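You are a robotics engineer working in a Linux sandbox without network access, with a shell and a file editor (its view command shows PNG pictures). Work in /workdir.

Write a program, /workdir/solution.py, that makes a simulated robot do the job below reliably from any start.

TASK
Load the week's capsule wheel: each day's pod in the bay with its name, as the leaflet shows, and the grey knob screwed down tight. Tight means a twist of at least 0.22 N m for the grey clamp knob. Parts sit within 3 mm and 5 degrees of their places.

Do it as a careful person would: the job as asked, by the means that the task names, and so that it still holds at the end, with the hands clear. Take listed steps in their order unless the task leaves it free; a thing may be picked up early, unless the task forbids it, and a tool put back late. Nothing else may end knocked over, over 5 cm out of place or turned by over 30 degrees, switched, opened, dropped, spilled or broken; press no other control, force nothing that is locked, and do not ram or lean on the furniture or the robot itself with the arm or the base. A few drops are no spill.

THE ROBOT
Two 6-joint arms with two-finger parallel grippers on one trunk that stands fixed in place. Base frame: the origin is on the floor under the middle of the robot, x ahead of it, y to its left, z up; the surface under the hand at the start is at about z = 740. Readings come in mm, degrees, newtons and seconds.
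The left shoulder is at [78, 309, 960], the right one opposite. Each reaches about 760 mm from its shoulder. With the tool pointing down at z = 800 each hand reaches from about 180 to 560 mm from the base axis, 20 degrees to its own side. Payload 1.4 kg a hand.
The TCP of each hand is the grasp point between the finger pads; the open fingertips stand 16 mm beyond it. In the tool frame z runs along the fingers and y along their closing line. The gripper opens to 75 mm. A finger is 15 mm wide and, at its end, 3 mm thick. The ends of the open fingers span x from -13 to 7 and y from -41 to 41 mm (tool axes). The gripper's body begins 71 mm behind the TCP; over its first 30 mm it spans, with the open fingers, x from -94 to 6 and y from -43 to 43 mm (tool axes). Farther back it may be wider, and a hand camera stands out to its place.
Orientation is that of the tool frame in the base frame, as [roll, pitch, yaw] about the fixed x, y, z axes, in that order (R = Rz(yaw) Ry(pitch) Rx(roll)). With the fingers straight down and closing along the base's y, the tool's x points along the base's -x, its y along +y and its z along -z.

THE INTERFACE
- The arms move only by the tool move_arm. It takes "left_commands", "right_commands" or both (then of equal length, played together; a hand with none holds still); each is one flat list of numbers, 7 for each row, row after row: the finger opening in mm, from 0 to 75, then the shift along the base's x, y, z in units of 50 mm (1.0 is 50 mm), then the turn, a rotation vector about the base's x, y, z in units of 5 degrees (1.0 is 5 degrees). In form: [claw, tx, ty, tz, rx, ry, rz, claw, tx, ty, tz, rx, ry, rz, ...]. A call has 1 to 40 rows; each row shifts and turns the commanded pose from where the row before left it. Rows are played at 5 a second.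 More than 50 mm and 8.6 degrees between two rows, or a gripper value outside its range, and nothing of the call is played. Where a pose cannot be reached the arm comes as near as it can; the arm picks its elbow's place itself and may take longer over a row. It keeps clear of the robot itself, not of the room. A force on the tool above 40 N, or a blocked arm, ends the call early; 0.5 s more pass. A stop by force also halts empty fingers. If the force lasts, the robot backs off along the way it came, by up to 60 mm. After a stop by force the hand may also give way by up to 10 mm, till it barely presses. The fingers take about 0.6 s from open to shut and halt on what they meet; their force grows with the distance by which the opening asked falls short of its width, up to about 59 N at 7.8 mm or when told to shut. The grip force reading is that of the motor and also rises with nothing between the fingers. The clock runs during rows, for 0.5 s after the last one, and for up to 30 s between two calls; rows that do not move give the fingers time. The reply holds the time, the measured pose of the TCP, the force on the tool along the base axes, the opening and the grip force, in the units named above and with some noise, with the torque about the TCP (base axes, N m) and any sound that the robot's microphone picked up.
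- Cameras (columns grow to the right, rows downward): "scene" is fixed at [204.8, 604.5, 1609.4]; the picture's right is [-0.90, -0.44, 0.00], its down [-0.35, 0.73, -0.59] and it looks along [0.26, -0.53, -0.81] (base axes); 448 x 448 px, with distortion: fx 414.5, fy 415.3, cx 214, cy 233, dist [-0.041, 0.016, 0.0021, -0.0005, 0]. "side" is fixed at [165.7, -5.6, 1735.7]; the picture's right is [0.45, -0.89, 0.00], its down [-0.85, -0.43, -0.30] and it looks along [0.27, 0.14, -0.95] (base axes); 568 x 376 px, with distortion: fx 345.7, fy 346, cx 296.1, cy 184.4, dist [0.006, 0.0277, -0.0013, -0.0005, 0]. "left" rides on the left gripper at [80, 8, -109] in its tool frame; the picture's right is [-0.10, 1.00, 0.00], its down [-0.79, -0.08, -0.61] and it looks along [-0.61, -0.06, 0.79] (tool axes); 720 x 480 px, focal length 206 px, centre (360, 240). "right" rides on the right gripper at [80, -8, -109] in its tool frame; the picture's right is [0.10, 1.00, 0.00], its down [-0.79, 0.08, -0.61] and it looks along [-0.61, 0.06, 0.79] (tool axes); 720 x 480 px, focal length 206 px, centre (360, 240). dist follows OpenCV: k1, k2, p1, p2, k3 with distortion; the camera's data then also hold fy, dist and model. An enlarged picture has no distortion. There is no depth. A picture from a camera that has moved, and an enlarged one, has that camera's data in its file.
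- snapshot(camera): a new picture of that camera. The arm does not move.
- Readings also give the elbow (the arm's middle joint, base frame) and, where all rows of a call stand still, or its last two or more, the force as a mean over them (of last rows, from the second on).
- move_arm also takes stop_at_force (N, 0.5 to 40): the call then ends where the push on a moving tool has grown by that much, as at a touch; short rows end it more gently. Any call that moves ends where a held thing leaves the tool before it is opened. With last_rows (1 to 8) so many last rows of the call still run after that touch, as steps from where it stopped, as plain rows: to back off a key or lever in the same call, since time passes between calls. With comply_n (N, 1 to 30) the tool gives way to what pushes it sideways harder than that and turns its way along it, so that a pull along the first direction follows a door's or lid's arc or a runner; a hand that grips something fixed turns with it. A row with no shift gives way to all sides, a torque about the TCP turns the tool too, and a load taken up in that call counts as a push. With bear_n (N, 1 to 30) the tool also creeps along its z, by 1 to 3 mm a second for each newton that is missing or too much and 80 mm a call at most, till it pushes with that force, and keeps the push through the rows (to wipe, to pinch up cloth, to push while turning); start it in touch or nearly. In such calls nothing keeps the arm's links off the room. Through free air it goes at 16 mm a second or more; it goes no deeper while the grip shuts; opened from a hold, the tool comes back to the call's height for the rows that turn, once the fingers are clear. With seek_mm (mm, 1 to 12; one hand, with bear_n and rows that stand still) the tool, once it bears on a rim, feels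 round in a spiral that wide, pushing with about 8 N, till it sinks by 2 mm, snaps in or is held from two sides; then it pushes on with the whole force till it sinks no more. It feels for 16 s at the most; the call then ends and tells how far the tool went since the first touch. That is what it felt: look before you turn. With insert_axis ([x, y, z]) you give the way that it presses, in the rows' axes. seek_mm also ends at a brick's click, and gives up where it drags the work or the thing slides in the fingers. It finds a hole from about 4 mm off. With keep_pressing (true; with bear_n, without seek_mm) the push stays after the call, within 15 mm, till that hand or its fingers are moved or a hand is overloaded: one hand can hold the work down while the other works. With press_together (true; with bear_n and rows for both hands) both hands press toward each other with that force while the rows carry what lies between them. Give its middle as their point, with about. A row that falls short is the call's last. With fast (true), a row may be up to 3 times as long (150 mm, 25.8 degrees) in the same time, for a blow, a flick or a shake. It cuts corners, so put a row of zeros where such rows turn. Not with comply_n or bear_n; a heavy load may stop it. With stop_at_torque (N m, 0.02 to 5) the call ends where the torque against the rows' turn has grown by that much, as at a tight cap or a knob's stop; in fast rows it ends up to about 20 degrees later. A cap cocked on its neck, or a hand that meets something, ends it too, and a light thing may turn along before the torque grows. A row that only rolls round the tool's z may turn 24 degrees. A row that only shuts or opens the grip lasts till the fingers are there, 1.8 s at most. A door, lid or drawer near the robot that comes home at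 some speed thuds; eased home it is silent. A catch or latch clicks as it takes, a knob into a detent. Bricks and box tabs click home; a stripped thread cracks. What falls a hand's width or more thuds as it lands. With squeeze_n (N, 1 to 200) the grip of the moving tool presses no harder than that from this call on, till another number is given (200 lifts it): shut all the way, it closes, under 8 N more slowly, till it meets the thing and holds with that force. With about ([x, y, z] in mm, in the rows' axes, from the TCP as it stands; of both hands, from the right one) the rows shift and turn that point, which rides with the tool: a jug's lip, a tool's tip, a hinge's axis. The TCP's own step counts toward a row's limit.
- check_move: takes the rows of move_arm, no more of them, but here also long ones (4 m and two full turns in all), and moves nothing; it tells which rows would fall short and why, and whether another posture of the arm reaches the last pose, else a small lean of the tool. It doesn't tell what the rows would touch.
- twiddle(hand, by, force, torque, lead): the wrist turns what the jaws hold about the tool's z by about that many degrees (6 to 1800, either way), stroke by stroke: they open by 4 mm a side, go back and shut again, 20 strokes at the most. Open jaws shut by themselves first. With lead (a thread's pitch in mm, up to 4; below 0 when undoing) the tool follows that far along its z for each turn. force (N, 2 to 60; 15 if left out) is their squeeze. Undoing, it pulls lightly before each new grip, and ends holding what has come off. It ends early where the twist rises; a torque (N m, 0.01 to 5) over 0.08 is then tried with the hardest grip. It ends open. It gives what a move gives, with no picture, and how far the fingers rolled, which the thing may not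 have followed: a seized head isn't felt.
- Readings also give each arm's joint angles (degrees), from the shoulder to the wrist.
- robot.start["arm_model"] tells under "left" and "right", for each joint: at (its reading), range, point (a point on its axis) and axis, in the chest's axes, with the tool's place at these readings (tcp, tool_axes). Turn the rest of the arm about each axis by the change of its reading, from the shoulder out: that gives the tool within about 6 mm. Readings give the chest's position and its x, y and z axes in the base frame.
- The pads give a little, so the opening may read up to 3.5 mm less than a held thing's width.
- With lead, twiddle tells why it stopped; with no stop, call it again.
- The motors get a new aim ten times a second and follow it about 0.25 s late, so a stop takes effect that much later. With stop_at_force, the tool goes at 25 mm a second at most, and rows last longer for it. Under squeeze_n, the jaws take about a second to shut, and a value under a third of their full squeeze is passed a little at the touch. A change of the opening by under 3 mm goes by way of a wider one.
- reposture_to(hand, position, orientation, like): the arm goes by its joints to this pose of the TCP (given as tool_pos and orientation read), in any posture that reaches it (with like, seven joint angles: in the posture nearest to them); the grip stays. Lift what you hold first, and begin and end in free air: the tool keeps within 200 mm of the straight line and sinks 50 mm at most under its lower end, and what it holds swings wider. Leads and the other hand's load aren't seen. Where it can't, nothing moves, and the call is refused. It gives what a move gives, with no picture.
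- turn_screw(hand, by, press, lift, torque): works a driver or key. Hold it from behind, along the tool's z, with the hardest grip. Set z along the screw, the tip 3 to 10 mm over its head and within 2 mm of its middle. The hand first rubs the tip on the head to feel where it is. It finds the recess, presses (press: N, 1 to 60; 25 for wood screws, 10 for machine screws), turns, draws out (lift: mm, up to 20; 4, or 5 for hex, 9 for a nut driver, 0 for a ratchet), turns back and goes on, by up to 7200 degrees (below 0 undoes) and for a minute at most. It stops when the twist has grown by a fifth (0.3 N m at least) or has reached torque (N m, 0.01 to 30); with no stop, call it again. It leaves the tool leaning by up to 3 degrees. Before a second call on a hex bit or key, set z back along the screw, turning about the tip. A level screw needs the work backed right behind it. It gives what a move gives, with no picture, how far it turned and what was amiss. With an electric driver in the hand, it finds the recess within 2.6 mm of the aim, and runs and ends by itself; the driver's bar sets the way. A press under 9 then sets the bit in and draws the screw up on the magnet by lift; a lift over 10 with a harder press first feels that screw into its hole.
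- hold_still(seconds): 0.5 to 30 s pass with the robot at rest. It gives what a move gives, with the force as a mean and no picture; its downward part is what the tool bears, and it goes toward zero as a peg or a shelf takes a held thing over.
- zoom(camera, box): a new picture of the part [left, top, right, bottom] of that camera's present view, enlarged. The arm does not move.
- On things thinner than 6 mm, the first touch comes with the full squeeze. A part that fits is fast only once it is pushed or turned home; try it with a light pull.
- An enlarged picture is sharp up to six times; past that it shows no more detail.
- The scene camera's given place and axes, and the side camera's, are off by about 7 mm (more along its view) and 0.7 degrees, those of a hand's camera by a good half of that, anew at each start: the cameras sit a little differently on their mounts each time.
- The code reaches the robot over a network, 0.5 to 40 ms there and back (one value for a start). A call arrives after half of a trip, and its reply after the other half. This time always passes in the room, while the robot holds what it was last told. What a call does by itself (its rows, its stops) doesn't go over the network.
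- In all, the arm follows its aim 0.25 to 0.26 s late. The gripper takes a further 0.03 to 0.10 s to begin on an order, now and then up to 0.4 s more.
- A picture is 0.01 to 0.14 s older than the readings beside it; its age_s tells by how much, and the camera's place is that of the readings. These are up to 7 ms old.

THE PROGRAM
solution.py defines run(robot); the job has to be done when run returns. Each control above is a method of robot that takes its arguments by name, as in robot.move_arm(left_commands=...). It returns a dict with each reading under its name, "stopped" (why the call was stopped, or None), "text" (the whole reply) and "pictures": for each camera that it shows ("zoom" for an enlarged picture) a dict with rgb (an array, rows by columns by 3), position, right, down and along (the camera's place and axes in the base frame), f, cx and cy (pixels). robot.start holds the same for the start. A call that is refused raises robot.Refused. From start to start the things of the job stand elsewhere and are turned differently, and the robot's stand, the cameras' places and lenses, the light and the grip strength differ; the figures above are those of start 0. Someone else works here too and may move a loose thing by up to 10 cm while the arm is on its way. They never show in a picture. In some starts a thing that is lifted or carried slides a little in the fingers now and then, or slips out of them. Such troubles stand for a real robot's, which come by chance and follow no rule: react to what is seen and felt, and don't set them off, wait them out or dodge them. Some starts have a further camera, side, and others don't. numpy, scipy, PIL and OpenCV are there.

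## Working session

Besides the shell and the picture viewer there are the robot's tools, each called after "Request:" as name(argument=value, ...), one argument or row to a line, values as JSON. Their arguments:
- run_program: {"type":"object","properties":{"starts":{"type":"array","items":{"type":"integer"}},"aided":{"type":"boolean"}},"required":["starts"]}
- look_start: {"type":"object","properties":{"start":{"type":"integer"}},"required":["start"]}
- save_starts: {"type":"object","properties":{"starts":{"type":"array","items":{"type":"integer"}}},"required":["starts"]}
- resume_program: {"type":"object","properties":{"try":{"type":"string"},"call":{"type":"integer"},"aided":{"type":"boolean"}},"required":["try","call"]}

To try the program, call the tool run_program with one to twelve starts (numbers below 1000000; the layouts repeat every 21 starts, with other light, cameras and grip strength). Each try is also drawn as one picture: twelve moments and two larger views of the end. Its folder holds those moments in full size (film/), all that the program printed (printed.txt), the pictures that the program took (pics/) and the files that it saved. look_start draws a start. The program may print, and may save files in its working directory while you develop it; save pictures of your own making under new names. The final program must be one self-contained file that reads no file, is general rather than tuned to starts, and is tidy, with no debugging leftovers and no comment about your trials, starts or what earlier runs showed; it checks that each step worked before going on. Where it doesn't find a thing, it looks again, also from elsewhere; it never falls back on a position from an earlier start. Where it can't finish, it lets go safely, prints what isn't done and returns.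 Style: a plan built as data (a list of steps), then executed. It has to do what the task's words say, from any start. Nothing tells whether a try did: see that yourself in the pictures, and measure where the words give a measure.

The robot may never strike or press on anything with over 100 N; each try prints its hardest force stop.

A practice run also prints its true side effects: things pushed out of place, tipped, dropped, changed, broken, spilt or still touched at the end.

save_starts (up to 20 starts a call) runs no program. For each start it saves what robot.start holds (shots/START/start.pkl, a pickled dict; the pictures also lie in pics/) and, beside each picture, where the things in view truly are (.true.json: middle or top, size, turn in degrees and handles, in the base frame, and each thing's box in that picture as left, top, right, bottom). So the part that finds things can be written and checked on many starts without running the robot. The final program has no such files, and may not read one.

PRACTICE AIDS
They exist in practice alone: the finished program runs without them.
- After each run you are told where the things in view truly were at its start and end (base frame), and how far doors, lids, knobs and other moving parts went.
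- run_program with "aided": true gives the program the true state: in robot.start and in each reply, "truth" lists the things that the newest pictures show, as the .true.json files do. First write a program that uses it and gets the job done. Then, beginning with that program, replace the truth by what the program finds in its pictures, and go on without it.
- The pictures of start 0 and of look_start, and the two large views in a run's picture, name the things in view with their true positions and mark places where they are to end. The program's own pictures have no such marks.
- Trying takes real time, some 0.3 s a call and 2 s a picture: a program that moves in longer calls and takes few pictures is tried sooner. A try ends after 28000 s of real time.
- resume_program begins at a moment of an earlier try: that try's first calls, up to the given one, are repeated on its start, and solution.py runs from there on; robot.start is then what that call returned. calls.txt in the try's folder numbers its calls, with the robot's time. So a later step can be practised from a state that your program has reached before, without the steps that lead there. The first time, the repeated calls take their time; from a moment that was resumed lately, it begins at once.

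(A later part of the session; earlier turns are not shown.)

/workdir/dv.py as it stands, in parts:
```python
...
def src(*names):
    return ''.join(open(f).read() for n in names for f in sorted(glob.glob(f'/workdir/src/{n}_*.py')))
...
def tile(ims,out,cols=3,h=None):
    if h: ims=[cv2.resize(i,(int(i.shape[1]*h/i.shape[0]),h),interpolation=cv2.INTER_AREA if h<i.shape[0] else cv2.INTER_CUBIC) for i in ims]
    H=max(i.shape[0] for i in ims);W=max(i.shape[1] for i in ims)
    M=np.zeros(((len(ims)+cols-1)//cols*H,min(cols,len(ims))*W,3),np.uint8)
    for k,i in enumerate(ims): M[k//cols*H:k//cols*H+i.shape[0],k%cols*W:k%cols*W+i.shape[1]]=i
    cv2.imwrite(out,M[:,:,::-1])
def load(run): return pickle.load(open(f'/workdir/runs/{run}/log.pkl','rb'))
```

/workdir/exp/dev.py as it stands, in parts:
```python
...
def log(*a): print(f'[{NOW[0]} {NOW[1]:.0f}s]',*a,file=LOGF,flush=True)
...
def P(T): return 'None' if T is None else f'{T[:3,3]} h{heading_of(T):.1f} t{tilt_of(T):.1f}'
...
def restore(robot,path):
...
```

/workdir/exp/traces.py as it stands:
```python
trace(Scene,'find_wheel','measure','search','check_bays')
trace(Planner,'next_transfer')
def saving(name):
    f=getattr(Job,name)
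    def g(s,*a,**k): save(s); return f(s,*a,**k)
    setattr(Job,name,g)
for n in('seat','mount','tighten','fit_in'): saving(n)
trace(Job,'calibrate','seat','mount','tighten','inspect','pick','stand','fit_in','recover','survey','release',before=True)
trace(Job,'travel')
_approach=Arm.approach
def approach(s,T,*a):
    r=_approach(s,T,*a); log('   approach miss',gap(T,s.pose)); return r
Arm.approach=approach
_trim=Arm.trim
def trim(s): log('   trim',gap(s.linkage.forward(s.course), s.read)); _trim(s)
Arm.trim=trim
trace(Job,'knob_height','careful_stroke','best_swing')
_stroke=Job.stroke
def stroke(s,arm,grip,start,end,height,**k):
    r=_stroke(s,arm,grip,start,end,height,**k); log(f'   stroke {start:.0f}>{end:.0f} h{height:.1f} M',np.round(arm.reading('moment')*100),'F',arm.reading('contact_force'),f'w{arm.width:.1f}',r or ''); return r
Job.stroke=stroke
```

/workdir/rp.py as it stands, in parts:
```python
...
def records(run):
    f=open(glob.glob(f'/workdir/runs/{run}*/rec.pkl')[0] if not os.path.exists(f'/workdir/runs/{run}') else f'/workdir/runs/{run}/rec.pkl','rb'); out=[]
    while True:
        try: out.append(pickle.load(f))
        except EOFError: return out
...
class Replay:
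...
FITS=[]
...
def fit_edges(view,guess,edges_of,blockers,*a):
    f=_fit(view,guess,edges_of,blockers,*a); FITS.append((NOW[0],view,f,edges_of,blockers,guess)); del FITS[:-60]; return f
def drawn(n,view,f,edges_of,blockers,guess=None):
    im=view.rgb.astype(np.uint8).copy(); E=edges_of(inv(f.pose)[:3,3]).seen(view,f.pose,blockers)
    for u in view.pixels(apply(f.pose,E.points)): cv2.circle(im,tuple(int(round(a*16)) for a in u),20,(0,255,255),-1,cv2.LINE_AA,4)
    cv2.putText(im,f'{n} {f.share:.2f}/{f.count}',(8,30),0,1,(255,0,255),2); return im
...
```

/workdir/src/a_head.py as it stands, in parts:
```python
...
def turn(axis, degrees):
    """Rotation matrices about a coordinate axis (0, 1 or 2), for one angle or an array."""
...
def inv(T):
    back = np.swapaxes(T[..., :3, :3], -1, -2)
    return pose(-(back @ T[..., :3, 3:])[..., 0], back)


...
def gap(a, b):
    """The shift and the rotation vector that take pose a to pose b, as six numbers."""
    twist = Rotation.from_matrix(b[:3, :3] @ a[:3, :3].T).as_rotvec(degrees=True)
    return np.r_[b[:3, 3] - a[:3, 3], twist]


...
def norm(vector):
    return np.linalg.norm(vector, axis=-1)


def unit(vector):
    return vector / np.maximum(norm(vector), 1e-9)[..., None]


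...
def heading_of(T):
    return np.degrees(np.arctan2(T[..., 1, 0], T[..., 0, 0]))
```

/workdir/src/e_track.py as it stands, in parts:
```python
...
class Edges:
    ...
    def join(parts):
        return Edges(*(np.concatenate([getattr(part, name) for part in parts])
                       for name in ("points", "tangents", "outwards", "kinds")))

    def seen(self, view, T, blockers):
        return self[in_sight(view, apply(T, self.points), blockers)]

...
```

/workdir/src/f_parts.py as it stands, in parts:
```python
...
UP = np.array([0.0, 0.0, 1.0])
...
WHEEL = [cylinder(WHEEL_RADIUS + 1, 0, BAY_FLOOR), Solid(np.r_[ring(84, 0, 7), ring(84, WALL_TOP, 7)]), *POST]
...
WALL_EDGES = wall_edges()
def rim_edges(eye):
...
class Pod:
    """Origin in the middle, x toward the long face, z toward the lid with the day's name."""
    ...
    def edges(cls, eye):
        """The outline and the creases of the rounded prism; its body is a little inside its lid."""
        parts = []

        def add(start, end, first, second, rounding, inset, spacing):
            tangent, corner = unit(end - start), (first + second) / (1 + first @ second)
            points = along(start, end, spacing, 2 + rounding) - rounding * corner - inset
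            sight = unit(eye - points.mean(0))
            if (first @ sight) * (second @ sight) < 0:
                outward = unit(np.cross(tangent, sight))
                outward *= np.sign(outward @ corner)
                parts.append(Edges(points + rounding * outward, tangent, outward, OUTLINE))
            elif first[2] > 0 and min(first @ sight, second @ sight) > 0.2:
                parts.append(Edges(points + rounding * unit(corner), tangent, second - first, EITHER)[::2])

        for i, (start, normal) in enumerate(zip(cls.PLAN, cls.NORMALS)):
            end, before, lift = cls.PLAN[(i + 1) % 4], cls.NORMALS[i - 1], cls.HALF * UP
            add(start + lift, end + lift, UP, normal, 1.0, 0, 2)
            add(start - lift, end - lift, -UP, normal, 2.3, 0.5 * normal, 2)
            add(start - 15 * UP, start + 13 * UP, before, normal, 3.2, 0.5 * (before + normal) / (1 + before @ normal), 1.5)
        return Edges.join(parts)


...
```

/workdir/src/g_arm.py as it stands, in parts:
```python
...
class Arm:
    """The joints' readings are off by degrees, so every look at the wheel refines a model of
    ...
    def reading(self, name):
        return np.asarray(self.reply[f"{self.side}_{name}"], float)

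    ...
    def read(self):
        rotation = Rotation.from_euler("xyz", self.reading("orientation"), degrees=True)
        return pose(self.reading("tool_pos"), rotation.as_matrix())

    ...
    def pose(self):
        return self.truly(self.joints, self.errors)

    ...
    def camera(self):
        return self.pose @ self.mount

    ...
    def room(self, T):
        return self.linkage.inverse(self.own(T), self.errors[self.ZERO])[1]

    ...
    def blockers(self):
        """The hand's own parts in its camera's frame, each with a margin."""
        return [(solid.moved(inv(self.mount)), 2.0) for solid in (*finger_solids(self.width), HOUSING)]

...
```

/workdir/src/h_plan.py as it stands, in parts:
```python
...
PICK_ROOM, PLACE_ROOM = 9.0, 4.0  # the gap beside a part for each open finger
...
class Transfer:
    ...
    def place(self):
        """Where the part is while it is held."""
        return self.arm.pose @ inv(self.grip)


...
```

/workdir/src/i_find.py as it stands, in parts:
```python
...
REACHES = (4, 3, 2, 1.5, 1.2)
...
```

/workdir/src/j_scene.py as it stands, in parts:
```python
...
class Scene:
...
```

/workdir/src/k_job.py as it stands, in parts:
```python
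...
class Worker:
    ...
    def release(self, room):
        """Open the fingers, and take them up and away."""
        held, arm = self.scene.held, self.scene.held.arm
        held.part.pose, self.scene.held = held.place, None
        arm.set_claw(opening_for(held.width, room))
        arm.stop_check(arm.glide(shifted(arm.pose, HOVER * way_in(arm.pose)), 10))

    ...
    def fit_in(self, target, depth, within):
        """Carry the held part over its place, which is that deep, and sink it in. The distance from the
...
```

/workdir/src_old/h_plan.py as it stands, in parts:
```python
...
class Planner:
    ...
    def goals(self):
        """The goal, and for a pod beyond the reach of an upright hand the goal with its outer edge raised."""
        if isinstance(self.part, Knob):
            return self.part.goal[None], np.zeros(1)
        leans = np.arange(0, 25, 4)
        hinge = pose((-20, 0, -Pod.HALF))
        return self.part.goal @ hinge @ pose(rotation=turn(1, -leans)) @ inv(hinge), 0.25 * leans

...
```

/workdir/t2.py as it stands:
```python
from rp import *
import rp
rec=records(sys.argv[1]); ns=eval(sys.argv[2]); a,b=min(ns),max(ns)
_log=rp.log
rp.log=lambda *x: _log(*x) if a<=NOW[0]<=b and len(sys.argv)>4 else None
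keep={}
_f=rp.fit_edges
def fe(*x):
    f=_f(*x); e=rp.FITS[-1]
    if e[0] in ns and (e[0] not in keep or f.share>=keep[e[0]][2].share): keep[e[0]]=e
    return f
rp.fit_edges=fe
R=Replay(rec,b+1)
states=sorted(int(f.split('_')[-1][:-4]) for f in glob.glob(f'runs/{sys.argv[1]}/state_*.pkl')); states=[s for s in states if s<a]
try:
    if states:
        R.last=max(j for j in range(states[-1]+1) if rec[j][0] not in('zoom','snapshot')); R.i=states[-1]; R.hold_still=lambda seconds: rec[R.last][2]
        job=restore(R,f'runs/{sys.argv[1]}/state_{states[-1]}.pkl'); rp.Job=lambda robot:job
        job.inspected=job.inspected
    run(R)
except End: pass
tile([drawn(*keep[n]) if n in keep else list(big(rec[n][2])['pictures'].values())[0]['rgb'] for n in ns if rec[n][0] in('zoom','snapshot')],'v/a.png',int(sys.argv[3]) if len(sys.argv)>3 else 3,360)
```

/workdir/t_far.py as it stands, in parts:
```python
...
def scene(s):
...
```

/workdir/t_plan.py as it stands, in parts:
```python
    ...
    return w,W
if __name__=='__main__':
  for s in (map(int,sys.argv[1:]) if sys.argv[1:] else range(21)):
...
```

```bash
cd /workdir; cat >> exp/traces.py <<'EOF'
_sw=Scene.see_wheel
def see_wheel(s,arm):
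    r=_sw(s,arm); h=s.held
    if h and h.arm is arm and norm(h.place[:2,3])<70 and h.place[2,3]<75: log('   held at',gap(getattr(h.part,'goal',pose(49*UP,turn(2,heading_of(h.place)))),h.place),'F',arm.reading('contact_force'))
    return r
Scene.see_wheel=see_wheel
EOF
cat dv.py | head -30; python t2.py 024_start9 '[239,247,249,255,257,266,268,274,276,278]' 3 v | grep -E "held at|approach" | cut -c1-140; cp v/a.png v/b.png;  python t2.py 024_start19 '[415,423,425,437,439,448,450,462,464,466]' 3 v | grep -E "held at|approach" | cut -c1-140
```

```text
import pickle,sys,os,glob,json
def src(*names):
    return ''.join(open(f).read() for n in names for f in sorted(glob.glob(f'/workdir/src/{n}_*.py')))
import numpy as np, cv2
np.set_printoptions(precision=2,suppress=True,linewidth=170)
def tile(ims,out,cols=3,h=None):
    if h: ims=[cv2.resize(i,(int(i.shape[1]*h/i.shape[0]),h),interpolation=cv2.INTER_AREA if h<i.shape[0] else cv2.INTER_CUBIC) for i in ims]
    H=max(i.shape[0] for i in ims);W=max(i.shape[1] for i in ims)
    M=np.zeros(((len(ims)+cols-1)//cols*H,min(cols,len(ims))*W,3),np.uint8)
    for k,i in enumerate(ims): M[k//cols*H:k//cols*H+i.shape[0],k%cols*W:k%cols*W+i.shape[1]]=i
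    cv2.imwrite(out,M[:,:,::-1])
def load(run): return pickle.load(open(f'/workdir/runs/{run}/log.pkl','rb'))
[247 0s]    held at [-0.9 -0.9  8.9  0.   0.1 -0.1] F [ 1.7 -0.1  0. ]
[249 0s]    held at [ 0.3 -1.   8.5 -0.  -0.2 -0.1] F [7.2 0.2 3.9]
[425 0s]    held at [ 1.4 -0.2  8.6  0.2  0.1  0. ] F [ 1.5 -0.8  1.3]
[427 0s]    held at [ 0.3  0.7 36.6 -0.1 -0.1  0.1] F [ 0.  -1.1 -0.3]
[430 540s]    approach miss [ -1.7   1.2 -23.8   0.3   0.4   0.2]
[434 0s]    held at [-2.2 -0.3 11.3 -0.   0.2 -0.2] F [ 0.7 -0.9 -0.4]
```

```bash
cd /workdir; cat > t7.py <<'EOF'
from rp import *
import rp
runname,n=sys.argv[1],int(sys.argv[2]); ns=eval(sys.argv[3]) if len(sys.argv)>3 else []
rec=records(runname); R=Replay(rec)
R.last=max(j for j in range(n+1) if rec[j][0] not in('zoom','snapshot')); R.i=n; R.hold_still=lambda seconds: rec[R.last][2]
job=restore(R,f'runs/{runname}/state_{n}.pkl'); h=job.scene.held
try:
    if isinstance(h.part,Pod): job.fit_in(min(h.part.goals,key=lambda g:job.arms[0].room(g)*0),8,1.2)
    else: job.fit_in(pose(49*UP,turn(2,float(sys.argv[4]))),7,.8)
except (End,Setback) as e: print(e)
best={}
for e in FITS:
    if e[0] in ns: best[e[0]]=e
if ns: tile([drawn(*best[n]) for n in ns if n in best],'v/a.png',3,360)
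EOF
python t7.py 024_start9 238 '[241,247,249,255,257,266,268,274,276]' | grep -E "held at|approach" | cut -c1-140; cp v/a.png v/b.png;  python t7.py 024_start19 414 '[417,423,425,437,439,448,450,462,464]' | grep -E "held at|approach" | cut -c1-140
```

```text
[240 0s]    held at [ 1.5  4.4 38.7  0.3 -0.4  0.1] F [-0.6 -0.1  0.6]
[243 280s]    approach miss [-0.   1.   0.3  0.2  0.2 -0.1]
[244 0s]    held at [-0.7 -1.3 12.1  0.2  0.3 -0.3] F [ 2.4 -0.6  0.7]
[246 284s]    approach miss [-1.   0.1 -2.5  0.2  0.3  0.2]
[247 0s]    held at [-0.8 -0.6  9.2  0.1  0.1  0.2] F [ 1.7 -0.1  0. ]
[249 0s]    held at [ 0.4 -0.8  8.7  0.1 -0.2  0.2] F [7.2 0.2 3.9]
[251 0s]    held at [-0.7 -0.2 37.2  0.1  0.   0.1] F [4.8 0.2 0.1]
[254 290s]    approach miss [ 0.7  0.1  0.7  0.1 -0.  -0. ]
[255 0s]    held at [ 0.5 -0.3 12.7  0.1  0.  -0. ] F [ 4.2 -0.9  0.6]
[257 0s]    held at [ 0.7 -0.4  8.7 -0.1 -0.2  0. ] F [5.4 0.3 3.7]
[259 0s]    held at [ 1.4 -0.1 33.8 -0.1 -0.1  0. ] F [11.1 -1.1 -1.2]
[262 298s]    approach miss [ 0.9 -1.8  3.9  0.1 -0.2 -0.4]
[263 0s]    held at [ 1.8 -1.4 15.9  0.2 -0.2 -0.2] F [16.3 -0.2 -0.4]
[265 302s]    approach miss [ 0.7  1.2 -0.2  0.3  0.3  0. ]
[266 0s]    held at [ 0.6 -0.9  9.4  0.2  0.5  0.1] F [-3.5 -0.9  0. ]
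[268 0s]    held at [ 1.4 -1.2  8.9  0.1 -0.1  0.1] F [3.1 0.6 3.5]
[270 0s]    held at [ 1.1 -1.3 35.  -0.   0.1  0.1] F [-5.6  0.5 -0.9]
[273 308s]    approach miss [ 0.5 -0.3 -3.4  0.   0.3 -0.1]
[274 0s]    held at [-0.5  1.6  7.9  0.   0.4 -0.1] F [5.6 0.9 0.1]
[276 0s]    held at [-0.3  1.6  5.6 -0.  -0.1 -0.1] F [3.2 0.  1.2]
[278 0s]    held at [-0.2  1.5  1.5 -0.1 -0.1  0. ] F [ 3.4 -0.7  2.7]
[416 0s]    held at [-1.3 -0.8 37.7  0.  -0.1 -0.2] F [-1.5  0.5  0.3]
[419 528s]    approach miss [-1.2  1.7 -1.1  0.1  0.1  0.1]
[420 0s]    held at [-1.2  1.7 11.   0.1  0.   0.1] F [ 0.5 -0.6  0.5]
[422 532s]    approach miss [-0.8  1.5 -0.5  0.2  0.   0. ]
[423 0s]    held at [-0.   0.8 12.4  0.2 -0.  -0. ] F [ 1.5 -0.8  1.3]
[425 0s]    held at [ 1.5  0.   8.1 -0.1 -0.3  0. ] F [ 1.3 -1.6  3. ]
[427 0s]    held at [ 0.7  0.6 36.9 -0.2 -0.1  0.1] F [ 0.  -1.1 -0.3]
[430 540s]    approach miss [-0.4  1.8  0.7  0.2  0.1  0.3]
[431 0s]    held at [-0.3  2.3 12.8  0.3  0.1  0.3] F [-0.1  0.7  1. ]
[433 544s]    approach miss [-1.9  1.4 -0.6  0.2  0.3  0. ]
[434 0s]    held at [-1.8 -0.3 10.9 -0.   0.2 -0.2] F [ 0.7 -0.9 -0.4]
[436 548s]    approach miss [-0.2  2.2  1.   0.3  0.1  0.1]
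[437 0s]    held at [ 1.1  0.9 13.3  0.1 -0.1 -0. ] F [-0.8  0.1  1.1]
[439 0s]    held at [ 1.6  0.5  7.9 -0.1 -0.4 -0.1] F [ 0.4 -0.3  2.2]
[441 0s]    held at [ 1.3  1.  34.2  0.  -0.1 -0. ] F [-1.   0.4 -2.1]
[444 555s]    approach miss [-1.8  2.6 -1.1  0.2  0.2  0.2]
[445 0s]    held at [-0.2  3.1 10.9  0.2  0.2  0.2] F [ 4.4 -2.7  0.6]
[447 559s]    approach miss [-1.9  2.   0.3  0.2  0.3 -0.1]
[448 0s]    held at [ 1.1  0.5 13.2  0.   0.2 -0.3] F [-0.7  0.1  0.6]
[450 0s]    held at [ 2.4 -0.   8.2 -0.1 -0.  -0.2] F [ 1.8 -1.6  3. ]
[452 0s]    held at [ 2.6  0.3 33.7  0.   0.3 -0.3] F [-0.7 -0.2 -1.4]
[455 566s]    approach miss [-1.   2.5  0.8  0.4  0.3  0.1]
[456 0s]    held at [-2.7  2.3 13.1  0.3  0.3  0.1] F [ 0.2 -0.7  0.5]
[458 570s]    approach miss [-2.   2.6  1.   0.2  0.   0.1]
[459 0s]    held at [-3.4  0.2 12.5 -0.  -0.2 -0. ] F [ 0.2 -0.7  1.3]
[461 574s]    approach miss [-1.1  1.6  2.4  0.2 -0.2  0. ]
[462 0s]    held at [-1.3 -1.  13.7  0.  -0.2  0. ] F [-0.3 -0.2  0.4]
[464 0s]    held at [-0.9 -0.5  2.8 -0.1 -0.3 -0. ] F [ 1.3 -0.7  1.2]
[466 0s]    held at [-0.9 -0.5  1.5 -0.1 -0.3 -0.1] F [-1.5  1.7  4.6]
```

```bash
cd /workdir; python - <<'EOF'
import cv2,numpy as np
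a=cv2.imread('v/a.png');b=cv2.imread('v/b.png')
cv2.imwrite('v/c.png',np.vstack([b[:360],b[720:1080],a[:360],a[720:]]))
EOF
```

```text
(no output)
```

View /workdir/v/c.png

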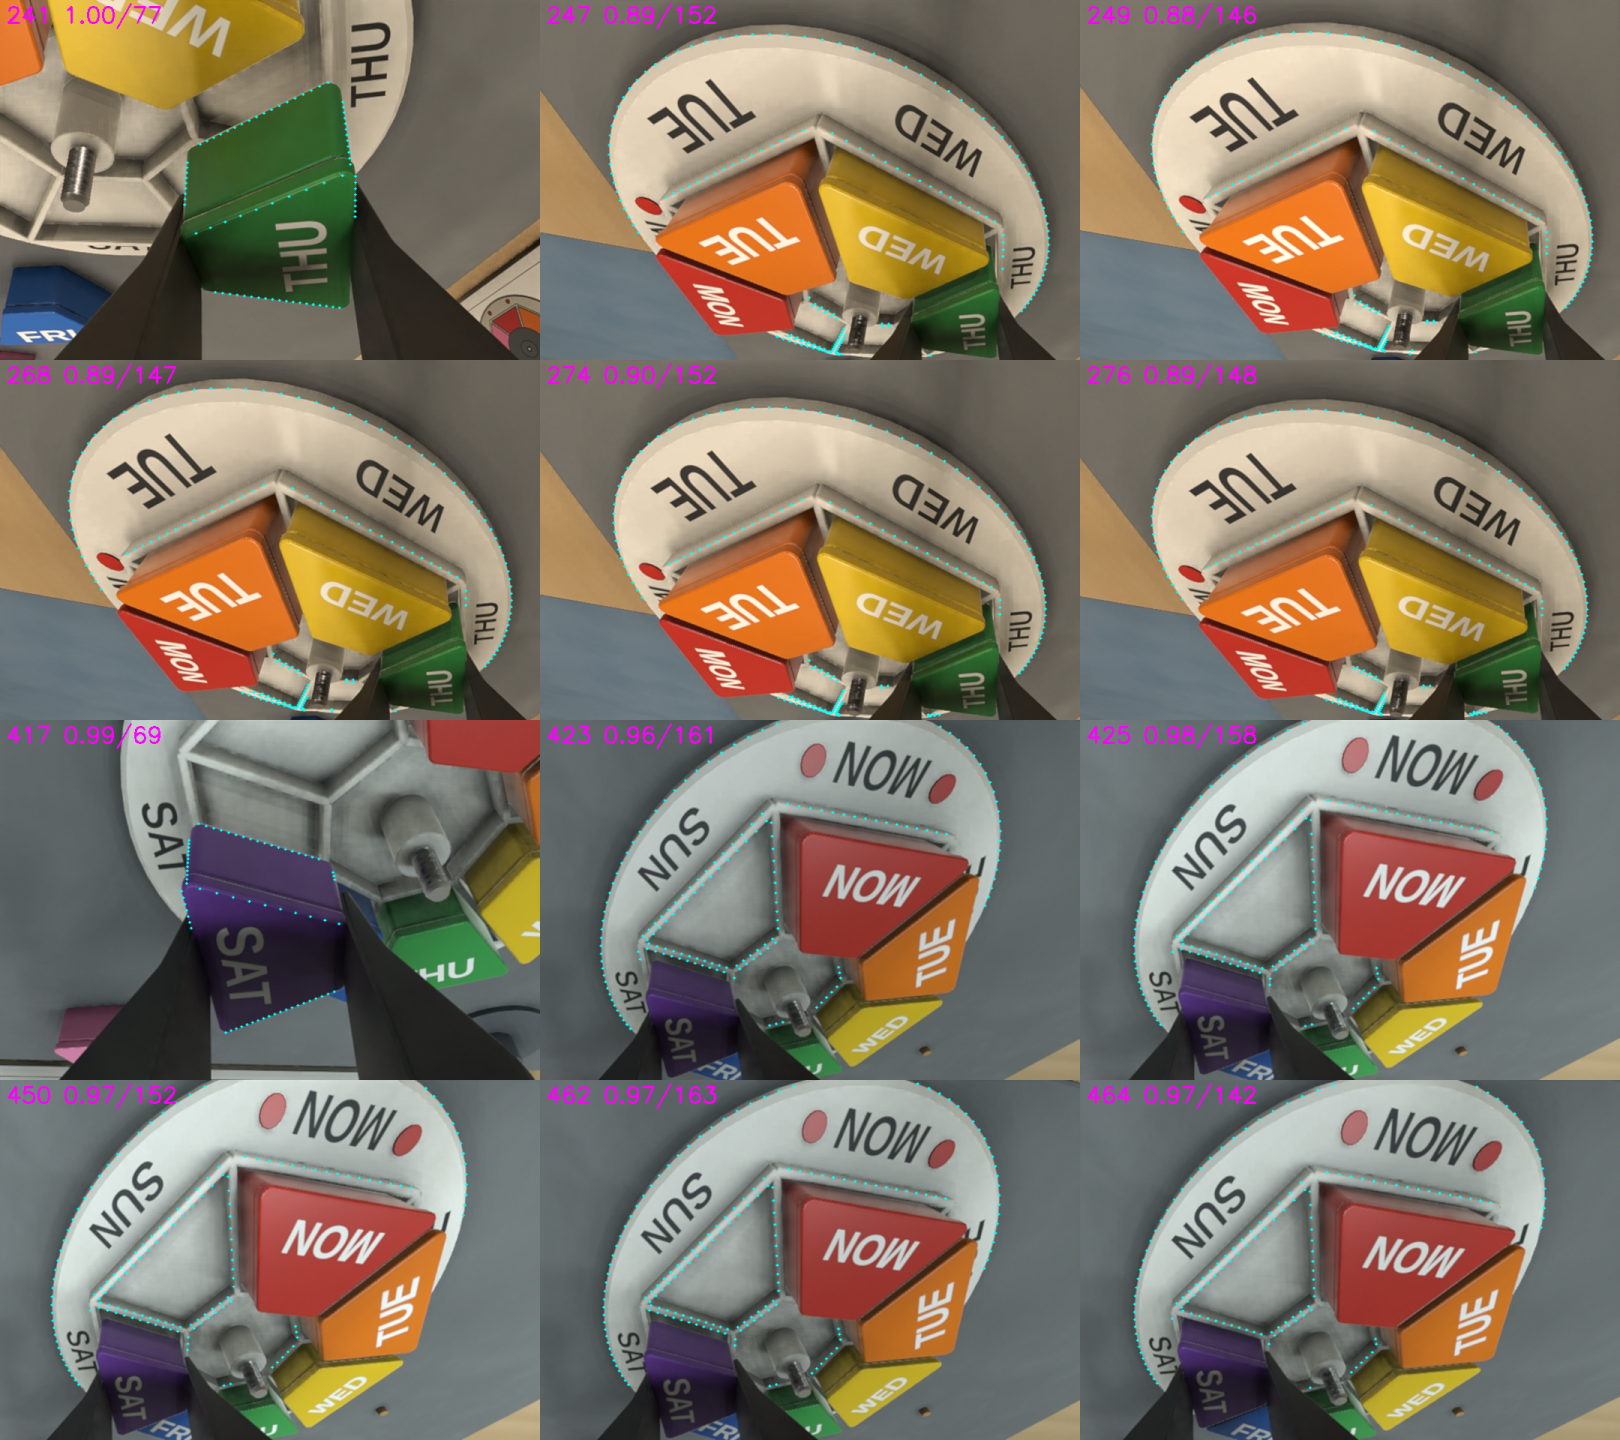

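```bash
cd /workdir; sed -n 30,85p src/a_head.py; cat > t8.py <<'EOF'
from rp import *
import rp,re
rp.log=lambda *a:None
for runname in sys.argv[1:]:
    rec=records(runname)
    for m in re.finditer(r'\[(\d+) \d+s\] > fit_in \[(.*?)\] h(\S+) t(\S+) (\S+)',open(f'runs/{runname}/log.txt').read()):
        n=int(m[1]); R=Replay(rec)
        R.last=max(j for j in range(n+1) if rec[j][0] not in('zoom','snapshot')); R.i=n; R.hold_still=lambda seconds: rec[R.last][2]
        job=restore(R,f'runs/{runname}/state_{n}.pkl'); h=job.scene.held; arm=h.arm
        pod=isinstance(h.part,Pod)
        tg=h.part.goals[int(round(float(m[4])/3))] if pod else pose(49*UP,turn(2,float(m[3])))
        out=[]
        def rel(T,G):
            s=unit((T-arm.camera)[:3,3]*(1,1,0)); d=(T-G)[:3,3]; return np.array([d@s,d@np.cross(UP,s),d[2]])
        sh=Arm.shift
        def shift(s,step,*a,**k):
            out.append(rel(h.place,tg)); return sh(s,step,*a,**k)
        Arm.shift=shift
        try:
            job.fit_in(tg,8 if pod else 7,1.2 if pod else .8); out.append(rel(h.place,tg))
            el=np.degrees(np.arcsin(-unit((h.place-arm.camera)[:3,3])[2]))
            txt=f'el{el:.0f} '+' '.join(map(str,out))
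            if pod:
                job.release(PLACE_ROOM); h.part.pose,h.part.placed=h.part.goal,True; v=job.scene.see_wheel(arm)
                for p in job.scene.pods:
                    guess,bl=inv(arm.camera)@p.goal,job.scene.blockers(arm,p,WHEEL)
                    if v and p is h.part:
                        f=fit_edges(v,guess,Pod.edges,bl,(3,)*6,REACHES); txt+=f' seen {rel(arm.camera@f.pose,p.goal)} {f.count}'
        except (End,Setback) as e: txt=str(e)
        Arm.shift=sh
        print(runname[4:],n,h.part.name[:3],arm.side[0],txt)
EOF
python t8.py 024_start3 024_start9 024_start19 024_start8 2>&1 | cut -c1-330
```

```text
    out = np.zeros(np.broadcast_shapes(position.shape[:-1], rotation.shape[:-2]) + (4, 4))
    out[..., :3, :3], out[..., :3, 3], out[..., 3, 3] = rotation, position, 1
    return out


def inv(T):
    back = np.swapaxes(T[..., :3, :3], -1, -2)
    return pose(-(back @ T[..., :3, 3:])[..., 0], back)


def apply(T, points):
    return np.asarray(points, float) @ np.swapaxes(T[..., :3, :3], -1, -2) + (
        T[:3, 3] if T.ndim == 2 else T[..., None, :3, 3])


def shifted(T, shift):
    out = np.array(T)
    out[..., :3, 3] += shift
    return out


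def spin(vector):
    return Rotation.from_rotvec(vector, degrees=True).as_matrix()


def gap(a, b):
    """The shift and the rotation vector that take pose a to pose b, as six numbers."""
    twist = Rotation.from_matrix(b[:3, :3] @ a[:3, :3].T).as_rotvec(degrees=True)
    return np.r_[b[:3, 3] - a[:3, 3], twist]


def nudged(T, step):
    """Pose T after the six-number step (see gap)."""
    return pose(T[:3, 3] + step[:3], spin(step[3:]) @ T[:3, :3])


def motion(step):
    return nudged(np.eye(4), step)


def norm(vector):
    return np.linalg.norm(vector, axis=-1)


def unit(vector):
    return vector / np.maximum(norm(vector), 1e-9)[..., None]


def tilt_of(T):
    return np.degrees(np.arccos(np.clip(T[..., 2, 2], -1, 1)))


def heading_of(T):
    return np.degrees(np.arctan2(T[..., 1, 0], T[..., 0, 0]))


start3 44 Mon l el62 [-0.1  0.4 13.9] [0.1 0.7 2.8] [-0.1  0.3  0.2] seen [-0.3  0.5 -1.5] 80
start3 110 Tue l el46 [-0.5 -0.1 11.5] [-0.4  0.3  2.1] [ 0.1 -0.5 -0.6] seen [ 0.5 -0.6 -1.4] 72
start3 175 Wed l el35 [ 0.1 -0.1 12.2] [-0.2 -0.1  2.5] [ 0.2 -0.1 -0.3] seen [ 1.2 -0.3 -1.1] 73
start3 211 Thu l el26 [ 0.7  1.1 14.9] [0.5 0.6 2.6] [0.8 0.8 1.9]
start3 250 Fri r el14 [-0.6  0.3 11.6] [-0.2  0.2  3.7] [ 0.9  0.  -0.7] seen [ 1.2 -0.  -0.5] 85
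start3 309 Sat r el24 [ 0.2 -1.2 12.1] [ 0.2 -0.7  7.5] [-0.5 -0.8 12.8] [-0.5  0.   3.2] [ 0.4  0.4 -0.1] seen [ 1.   0.3 -0.7] 84
start3 378 Sun l el36 [-1.1 -0.2 12.4] [-1.  -0.1  0.9] [-0.9 -0.1  0.8] seen [-0.2 -0.1  0.3] 69
start3 412 cla l el35 [ 0.1  0.2 10.4] [-0.1  0.3  4. ] [0.2 0.  0.2]
start9 47 Mon l el74 [-0.1 -1.1 12.2] [-0.1 -0.4  2.7] [-0.1  0.1 -0.5] seen [-0.   0.2 -1.1] 68
start9 90 Tue l el57 [ 0.   0.2 11.6] [-0.   0.6  3.4] [-0.1  0.4 -0.5] seen [ 0.3  0.4 -1.6] 77
start9 176 Wed l el47 [ 0.2 -0.6 12.6] [ 0.1 -0.5  2. ] [ 0.4 -0.4 -0.8] seen [ 0.5 -0.6 -1.3] 76
start9 238 Thu l el34 [ 0.3 -1.   9.2] [0.9 0.1 8.7] [ 0.4  0.4 12.7] [0.6 0.5 8.7] [1.  0.2 9.4] [1.6 1.  8.9] [-1.7  0.   7.9] [-1.6  0.3  5.6] [-1.5  0.3  1.5] seen [ 1.   0.3 -1.8] 73
start9 329 Fri l el73 [-1.2 -0.6 10. ] [-1.   1.   5.8] [-0.8  0.3  0.2] seen [-0.4 -0.3 -0.4] 66
start9 368 Sat l el40 [ 1.1  0.6 11.8] [2.  0.2 8.2] [ 0.1 -0.  11.6] [-0.3  0.2  2.7] [0.  0.7 0. ] seen [ 1.7  0.8 -1.1] 80
start9 433 Sun l el52 [ 0.4 -0.1 11.6] [-0.3  0.1  2.2] [ 0.3  0.4 -0.2] seen [0.3 0.3 0. ] 75
start9 473 cla l el40 [ 0.3 -0.1 11.5] [-0.2  0.1  2. ] [ 0.4 -0.1 -0.2]
start19 96 Mon l el58 [ 0.6 -0.9 11.4] [ 0.8 -0.3  3. ] [ 0.7 -0.4 -1. ] seen [ 1.3 -0.7 -2.9] 81
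start19 135 Tue l el55 [-0.6 -0.8 12.7] [-0.3 -0.4  2.8] [-0.3 -0.4 -0.4] seen [ 0.4  0.1 -2.5] 76
start19 228 Wed l el41 [-0.2  1.2 11.1] [0.1 0.5 2.9] [-0.   0.4  1.7] seen [ 0.8  0.1 -1.9] 74
start19 266 Thu l el46 [-1.1 -0.6 11.1] [-0.5  0.5  6.3] [-0.8  0.3  1.5] seen [ 0.9 -0.3 -2. ] 75
start19 303 Fri l el56 [ 0.2  0.4 13.7] [0.5 0.5 1.6] [ 0.5  0.3 -1. ] seen [ 1.  -0.4 -2.3] 78
start19 414 Sat l el44 [ 0.1  0.7 12.4] [ 1.4 -0.3  8.1] [ 1.2  0.6 13.3] [1.7 0.1 7.9] [ 1.2  0.3 13.2] [ 2.3 -0.5  8.2] [-1.5 -0.7 13.7] [-1.  -0.3  2.8] [-1.  -0.3  1.5] seen [ 1.  -0.5 -1.7] 80
start19 512 Sun l el49 [-0.7  0.  12. ] [-0.5  0.   2.4] [-1.1  0.   0.9] seen [-0.6 -0.2 -0.1] 72
start19 546 cla l the wheel is not where it was
start19 570 cla l el55 [-0.1 -0.6  9.5] [ 0.2 -0.4  2.2] [ 0.5  0.1 -0.4]
start8 76 Mon l el57 [ 0.4  0.4 11.2] [0.3 0.4 3.2] [0.2 0.4 0.1] seen [ 0.9  0.4 -1.7] 81
start8 142 Tue l el57 [-0.5  0.7 12.4] [-0.2  0.5  1.8] [-0.2  0.4 -0.6] seen [-0.2  0.4 -1.8] 78
```

```bash
cd /workdir; cat > t9.py <<'EOF'
from rp import *
import rp,re
rp.log=lambda *a:None
cases=[]
for runname in sys.argv[1:]:
    rec=records(runname)
    for m in re.finditer(r'\[(\d+) \d+s\] > fit_in \[(.*?)\] h(\S+) t(\S+) (\S+)',open(f'runs/{runname}/log.txt').read()):
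        n=int(m[1]); R=Replay(rec)
        R.last=max(j for j in range(n+1) if rec[j][0] not in('zoom','snapshot')); R.i=n; R.hold_still=lambda seconds: rec[R.last][2]
        job=restore(R,f'runs/{runname}/state_{n}.pkl'); h=job.scene.held; arm=h.arm
        if not isinstance(h.part,Pod): continue
        tg=h.part.goals[int(round(float(m[4])/3))]
        try:
            job.fit_in(tg,8,1.2)
            e=[e for e in FITS if e[3]==Pod.edges][-1]
            c=dict(name=f'{runname} {n} {h.part.name[:3]}',rgb=e[1].rgb.astype(np.uint8),focal=e[1].focal,centre=e[1].centre,T=e[2].pose,bl=[(s.corners,s.planes,m) for s,m in e[4]],cam=arm.camera,goal=tg)
            job.release(PLACE_ROOM); h.part.pose,h.part.placed=h.part.goal,True; v=job.scene.see_wheel(arm)
            if v: c['after']=dict(rgb=v.rgb.astype(np.uint8),focal=v.focal,centre=v.centre,T=inv(arm.camera)@h.part.goal,bl=[(s.corners,s.planes,m) for s,m in job.scene.blockers(arm,h.part,WHEEL)],cam=arm.camera,goal=h.part.goal)
            cases.append(c)
        except (End,Setback) as e: print(e)
pickle.dump(cases,open('inhand.pkl','wb')); print(len(cases))
EOF
python t9.py 024_start3 024_start9 024_start19 024_start8
cat > t10.py <<'EOF'
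from dv import *
base=src(*'abcef')
cases=pickle.load(open('inhand.pkl','rb'))
def test(*subs,draw=False):
    s=base
    for a,b in subs: assert a in s,a; s=s.replace(a,b)
    G={}; exec(s,G); out=[]; ims=[]
    for c in cases:
        v=G['View'].__new__(G['View']); v.rgb=c['rgb'].astype(np.float32); v.focal=c['focal']; v.centre=c['centre']; v.size=np.array([720,480])
        bl=[(G['Solid'](a,b),m) for a,b,m in c['bl']]
        f=G['fit_edges'](v,c['T'],G['Pod'].edges,bl,(10,10,10,6,6,6),(3,2,1.5,1.2))
        T=c['cam']@f.pose; eye=G['inv'](f.pose)[:3,3]
        out.append((abs(np.degrees(np.arctan2(eye[1],eye[0]))),(T-c['goal'])[2,3]))
    return np.array(out)
if __name__=='__main__':
    np.set_printoptions(precision=1,linewidth=200)
    r=test(); o=np.argsort(r[:,0]); print(r[o,0].round().astype(int)); print(r[o,1],r[:,1].std())
    V='3.2, 0.5 * (before + normal)'
    for subs in [[(V,'3.2, 0.2 * (before + normal)')],[(V,'2.5, 0.5 * (before + normal)')],[('2.3, 0.5 * normal','1.5, 0.5 * normal')],[('UP, normal, 1.0, 0, 2','UP, normal, 1.5, 0, 2')],[('32.4','32.0'),('13.15','12.75')],[('(20, ','(20.3, '),('(-20, ','(-20.3, ')]]:
        q=test(*subs); print(subs); print((q-r)[o,1],q[:,1].mean().round(2),q[:,1].std().round(2))
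EOF
python t10.py
```

```text
23
[ 81  81  83  83  83  83  84  85  85  85  85  86  86  86  87  89  91  92  93  95  95  96 103]
[ 0.1 -0.6  0.2  1.3  0.2 -0.5  1.5 -0.8  1.5 -0.6 -0.7 -0.1 -0.1 -1.   1.7  1.5  0.9 -1.   0.8 -0.2 -0.2 -2.5 -0.6] 1.0058134834144425
[('3.2, 0.5 * (before + normal)', '3.2, 0.2 * (before + normal)')]
[-0.6 -0.9 -1.1 -0.1 -0.6 -0.8  0.3 -0.3 -0.9 -0.5  0.7 -0.  -0.9 -0.5 -0.4 -0.7 -0.4 -0.8 -0.4 -0.2 -0.9 -0.7 -0.8] -0.46 1.15
[('3.2, 0.5 * (before + normal)', '2.5, 0.5 * (before + normal)')]
[-0.2 -0.4 -1.3  0.  -0.4 -0.5  0.1 -0.1 -0.7 -0.2 -0.  -0.  -0.6 -0.2 -0.1 -0.4 -0.3 -0.8 -0.3  0.  -0.7 -0.5 -1. ] -0.34 1.12
[('2.3, 0.5 * normal', '1.5, 0.5 * normal')]
[-0.5 -0.6 -0.  -0.1 -0.3 -0.5 -0.9 -0.7 -0.8 -0.7 -0.  -0.5 -0.5 -0.4 -0.7 -0.8 -0.4 -0.3 -0.2 -0.3 -0.6 -2.  -0. ] -0.48 1.18
[('UP, normal, 1.0, 0, 2', 'UP, normal, 1.5, 0, 2')]
[ 0.5  0.5  0.4  0.1  0.5  0.4  0.3  0.4  0.3  0.3  0.2  0.2  0.5  0.6  0.3  0.3  0.4  0.4  0.2  0.6  0.4 -0.1  0.4] 0.4 1.02
[('32.4', '32.0'), ('13.15', '12.75')]
[ 1.7  1.4  1.6  0.3  1.5  1.3  0.6  1.1  0.9  0.9  0.1  0.2  1.4  1.5  0.7  1.   1.1  1.4  0.3  0.6  1.1 -0.1  1.5] 1.0 1.11
[('(20, ', '(20.3, '), ('(-20, ', '(-20.3, ')]
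[ 0.1 -0.1 -0.3 -0.8 -0.1 -0.2  0.2  0.1 -0.3 -0.1  0.5  0.  -0.5 -0.  -0.1  0.2 -0.  -0.2  0.4 -0.3 -0.3  0.1 -0.7] -0.06 1.04
```

```bash
cd /workdir; cat > t11.py <<'EOF'
from rp import *
import rp
for runname,n in (('024_start19',546),('024_start19',570),('024_start3',412),('024_start9',473)):
    rec=records(runname); R=Replay(rec)
    R.last=max(j for j in range(n+1) if rec[j][0] not in('zoom','snapshot')); R.i=n; R.hold_still=lambda seconds: rec[R.last][2]
    job=restore(R,f'runs/{runname}/state_{n}.pkl'); h=job.scene.held; arm=h.arm
    arm.reply=rec[n+1][2]
    E=rim_edges(arm.camera[:3,3]); print(P(arm.pose),arm.camera[:3,3],len(E.seen(arm.wide,inv(arm.camera),job.scene.blockers(arm)).points),len(E.seen(arm.wide,inv(arm.camera),[]).points), len(WALL_EDGES.seen(arm.wide,inv(arm.camera),job.scene.blockers(arm)).points))
EOF
python t11.py; python t2.py 024_start19 '[37,38,57,58,540,543,546,571]' 4 >/dev/null; grep -E "^\[(3[5-8]|5[6-8]) " runs/024_start19/log.txt | cut -c1-150
```

```text
[ -9.3  -0.6 106. ] h-164.5 t146.8 [-126.6  -28.2  153.1] 47 106 46
[ -1.1   2.6 110.7] h119.9 t174.8 [-39.9  77.3 208.9] 99 140 34
[ -6.7  -2.4 111.2] h-179.9 t154.6 [-126.3    5.6  175.8] 66 116 60
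[ -6.9  -1.9 107.3] h-165.3 t160.5 [-115.6  -22.2  183.1] 69 124 37
[35 50s]    trim [ 1.   0.6  0.9  0.  -0.  -0. ]
[35 50s]    travel left [-216.9  336.7  268. ] h179.9 t160.0 -> None 
[36 53s]    trim [ 2.6  0.6 -0.5  0.1 -0.5 -0.1]
[36 53s]    travel right [  96.  -343.9   57. ] h-108.3 t154.8 -> None 
[37 53s]    learn right fit0.93/63 [  2.   -2.   -2.9  -0.3  -0.2 -16.9]
[38 53s]    measure right Mon -> None fit0.32/37
[38 53s] SETBACK in pick the Monday pod is not where it was
[38 53s] > recover
[56 68s]    trim [ 0.5  0.1  0.3  0.1 -0.2  0. ]
[56 68s]    travel left [-216.9  336.7  268. ] h179.9 t160.0 -> None 
[57 71s]    trim [ 0.6  0.6  3.6  0.  -0.3 -0.2]
[57 71s]    travel right [  80.3 -337.8   68.8] h-172.6 t154.8 -> None 
[58 71s]    measure right Mon -> [ 106.2 -347.2    2.2] h97.1 t0.7 [ 17.2 -10.2 -11.7  -0.2  -0.4  -0.2] fit0.99/112
[58 71s]    next_transfer True -> <right Mon w57 slant20 room63 [-165.  -90.    2.] h120.0 t0.0> 
[58 71s] > pick <right Mon w57 slant20 room63 [-165.  -90.    2.] h120.0 t0.0>
```

View /workdir/v/a.png

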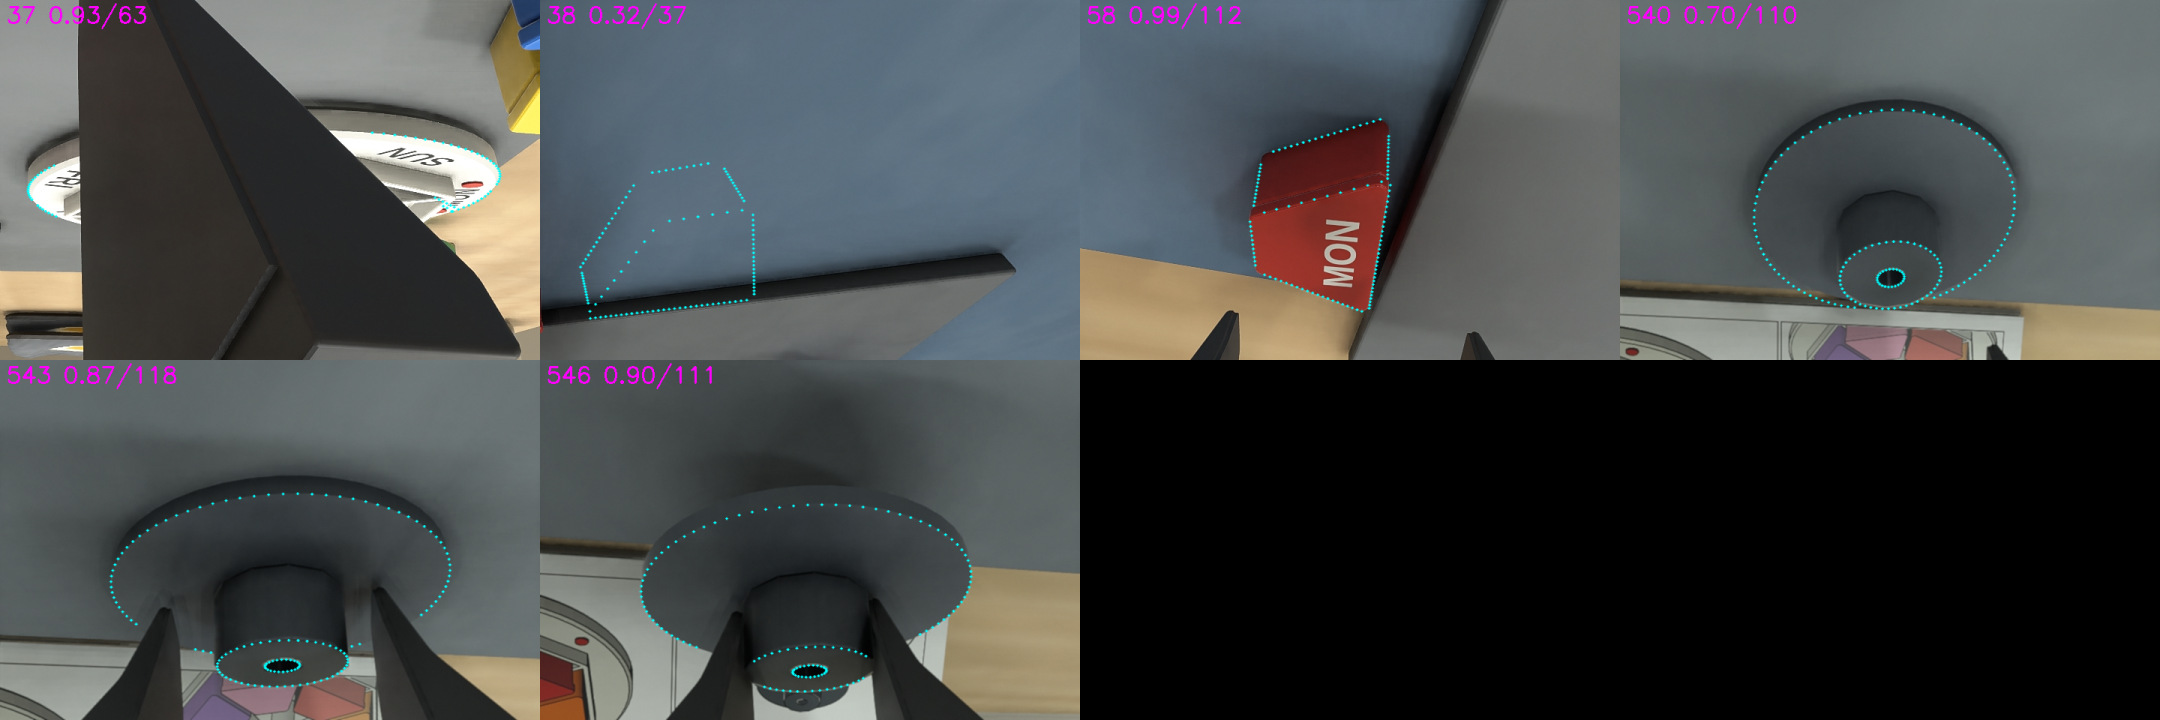

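```bash
cd /workdir; cat > t12.py <<'EOF'
from rp import *
rec=records('024_start8')
for n in (244,246,247,249,250,252,253,255,256):
    r=rec[n][2]; print(n,r['left_tool_pos'],r['left_orientation'],r['left_joint angles'],np.array(rec[n][1]['left_commands']).reshape(-1,7)[:,1:4].sum(0)*50, [l for l in r['text'].split('\n') if 'short' in l or 'reach' in l])
a=Arm(Replay(rec),'left'); print(a.linkage.limits,a.linkage.crank)
EOF
python t12.py
```

```text
244 [708.6, 103.8, 825.5] [-179.2, 52.0, 161.0] [16.2, 69.5, 0.0, 44.4, 14.1, 87.0, -1.7] [  6.1   1.1 -12.2] []
246 [711.0, 99.6, 814.5] [-179.8, 51.9, 161.9] [16.9, 72.0, 0.0, 41.8, 14.4, 88.8, -0.8] [ 4.2 -5.9 -4. ] []
247 [708.4, 104.4, 783.2] [180.0, 50.8, 161.0] [16.4, 74.5, 0.0, 43.3, 11.4, 88.0, -1.6] [ -3.8   7.8 -36.6] []
249 [714.2, 102.6, 818.7] [-176.0, 48.2, 164.9] [15.9, 82.2, 0.0, 18.1, 31.4, 86.6, 0.6] [ 3.5 -1.4 35.1] []
250 [711.3, 106.9, 783.6] [-175.5, 46.6, 164.1] [15.4, 85.2, 0.0, 19.0, 29.3, 85.2, -0.4] [ -1.7   2.4 -35.9] []
252 [697.5, 109.3, 813.9] [-173.0, 43.7, 164.1] [14.8, 80.1, 0.0, 21.1, 35.2, 82.2, -0.8] [-11.5   2.3  39. ] []
253 [696.0, 110.5, 780.0] [-172.8, 42.5, 163.3] [14.6, 84.6, 0.0, 18.8, 34.3, 81.4, -1.6] [ -2.2  -0.3 -37.9] []
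255 [722.1, 94.8, 824.1] [-179.1, 52.0, 162.9] [17.0, 78.7, 0.0, 26.2, 23.1, 89.0, -0.1] [ 22.8 -14.3  35.4] []
256 [720.1, 100.6, 785.2] [-179.6, 50.8, 161.5] [16.4, 81.1, 0.0, 29.5, 18.7, 88.1, -1.3] [ -0.    6.6 -33.1] []
[[-110.   110. ]
 [ -88.   118. ]
 [  23.8  175. ]
 [ -88.    88. ]
 [ -88.    88. ]
 [-118.   118. ]] 13.76066135100082
```

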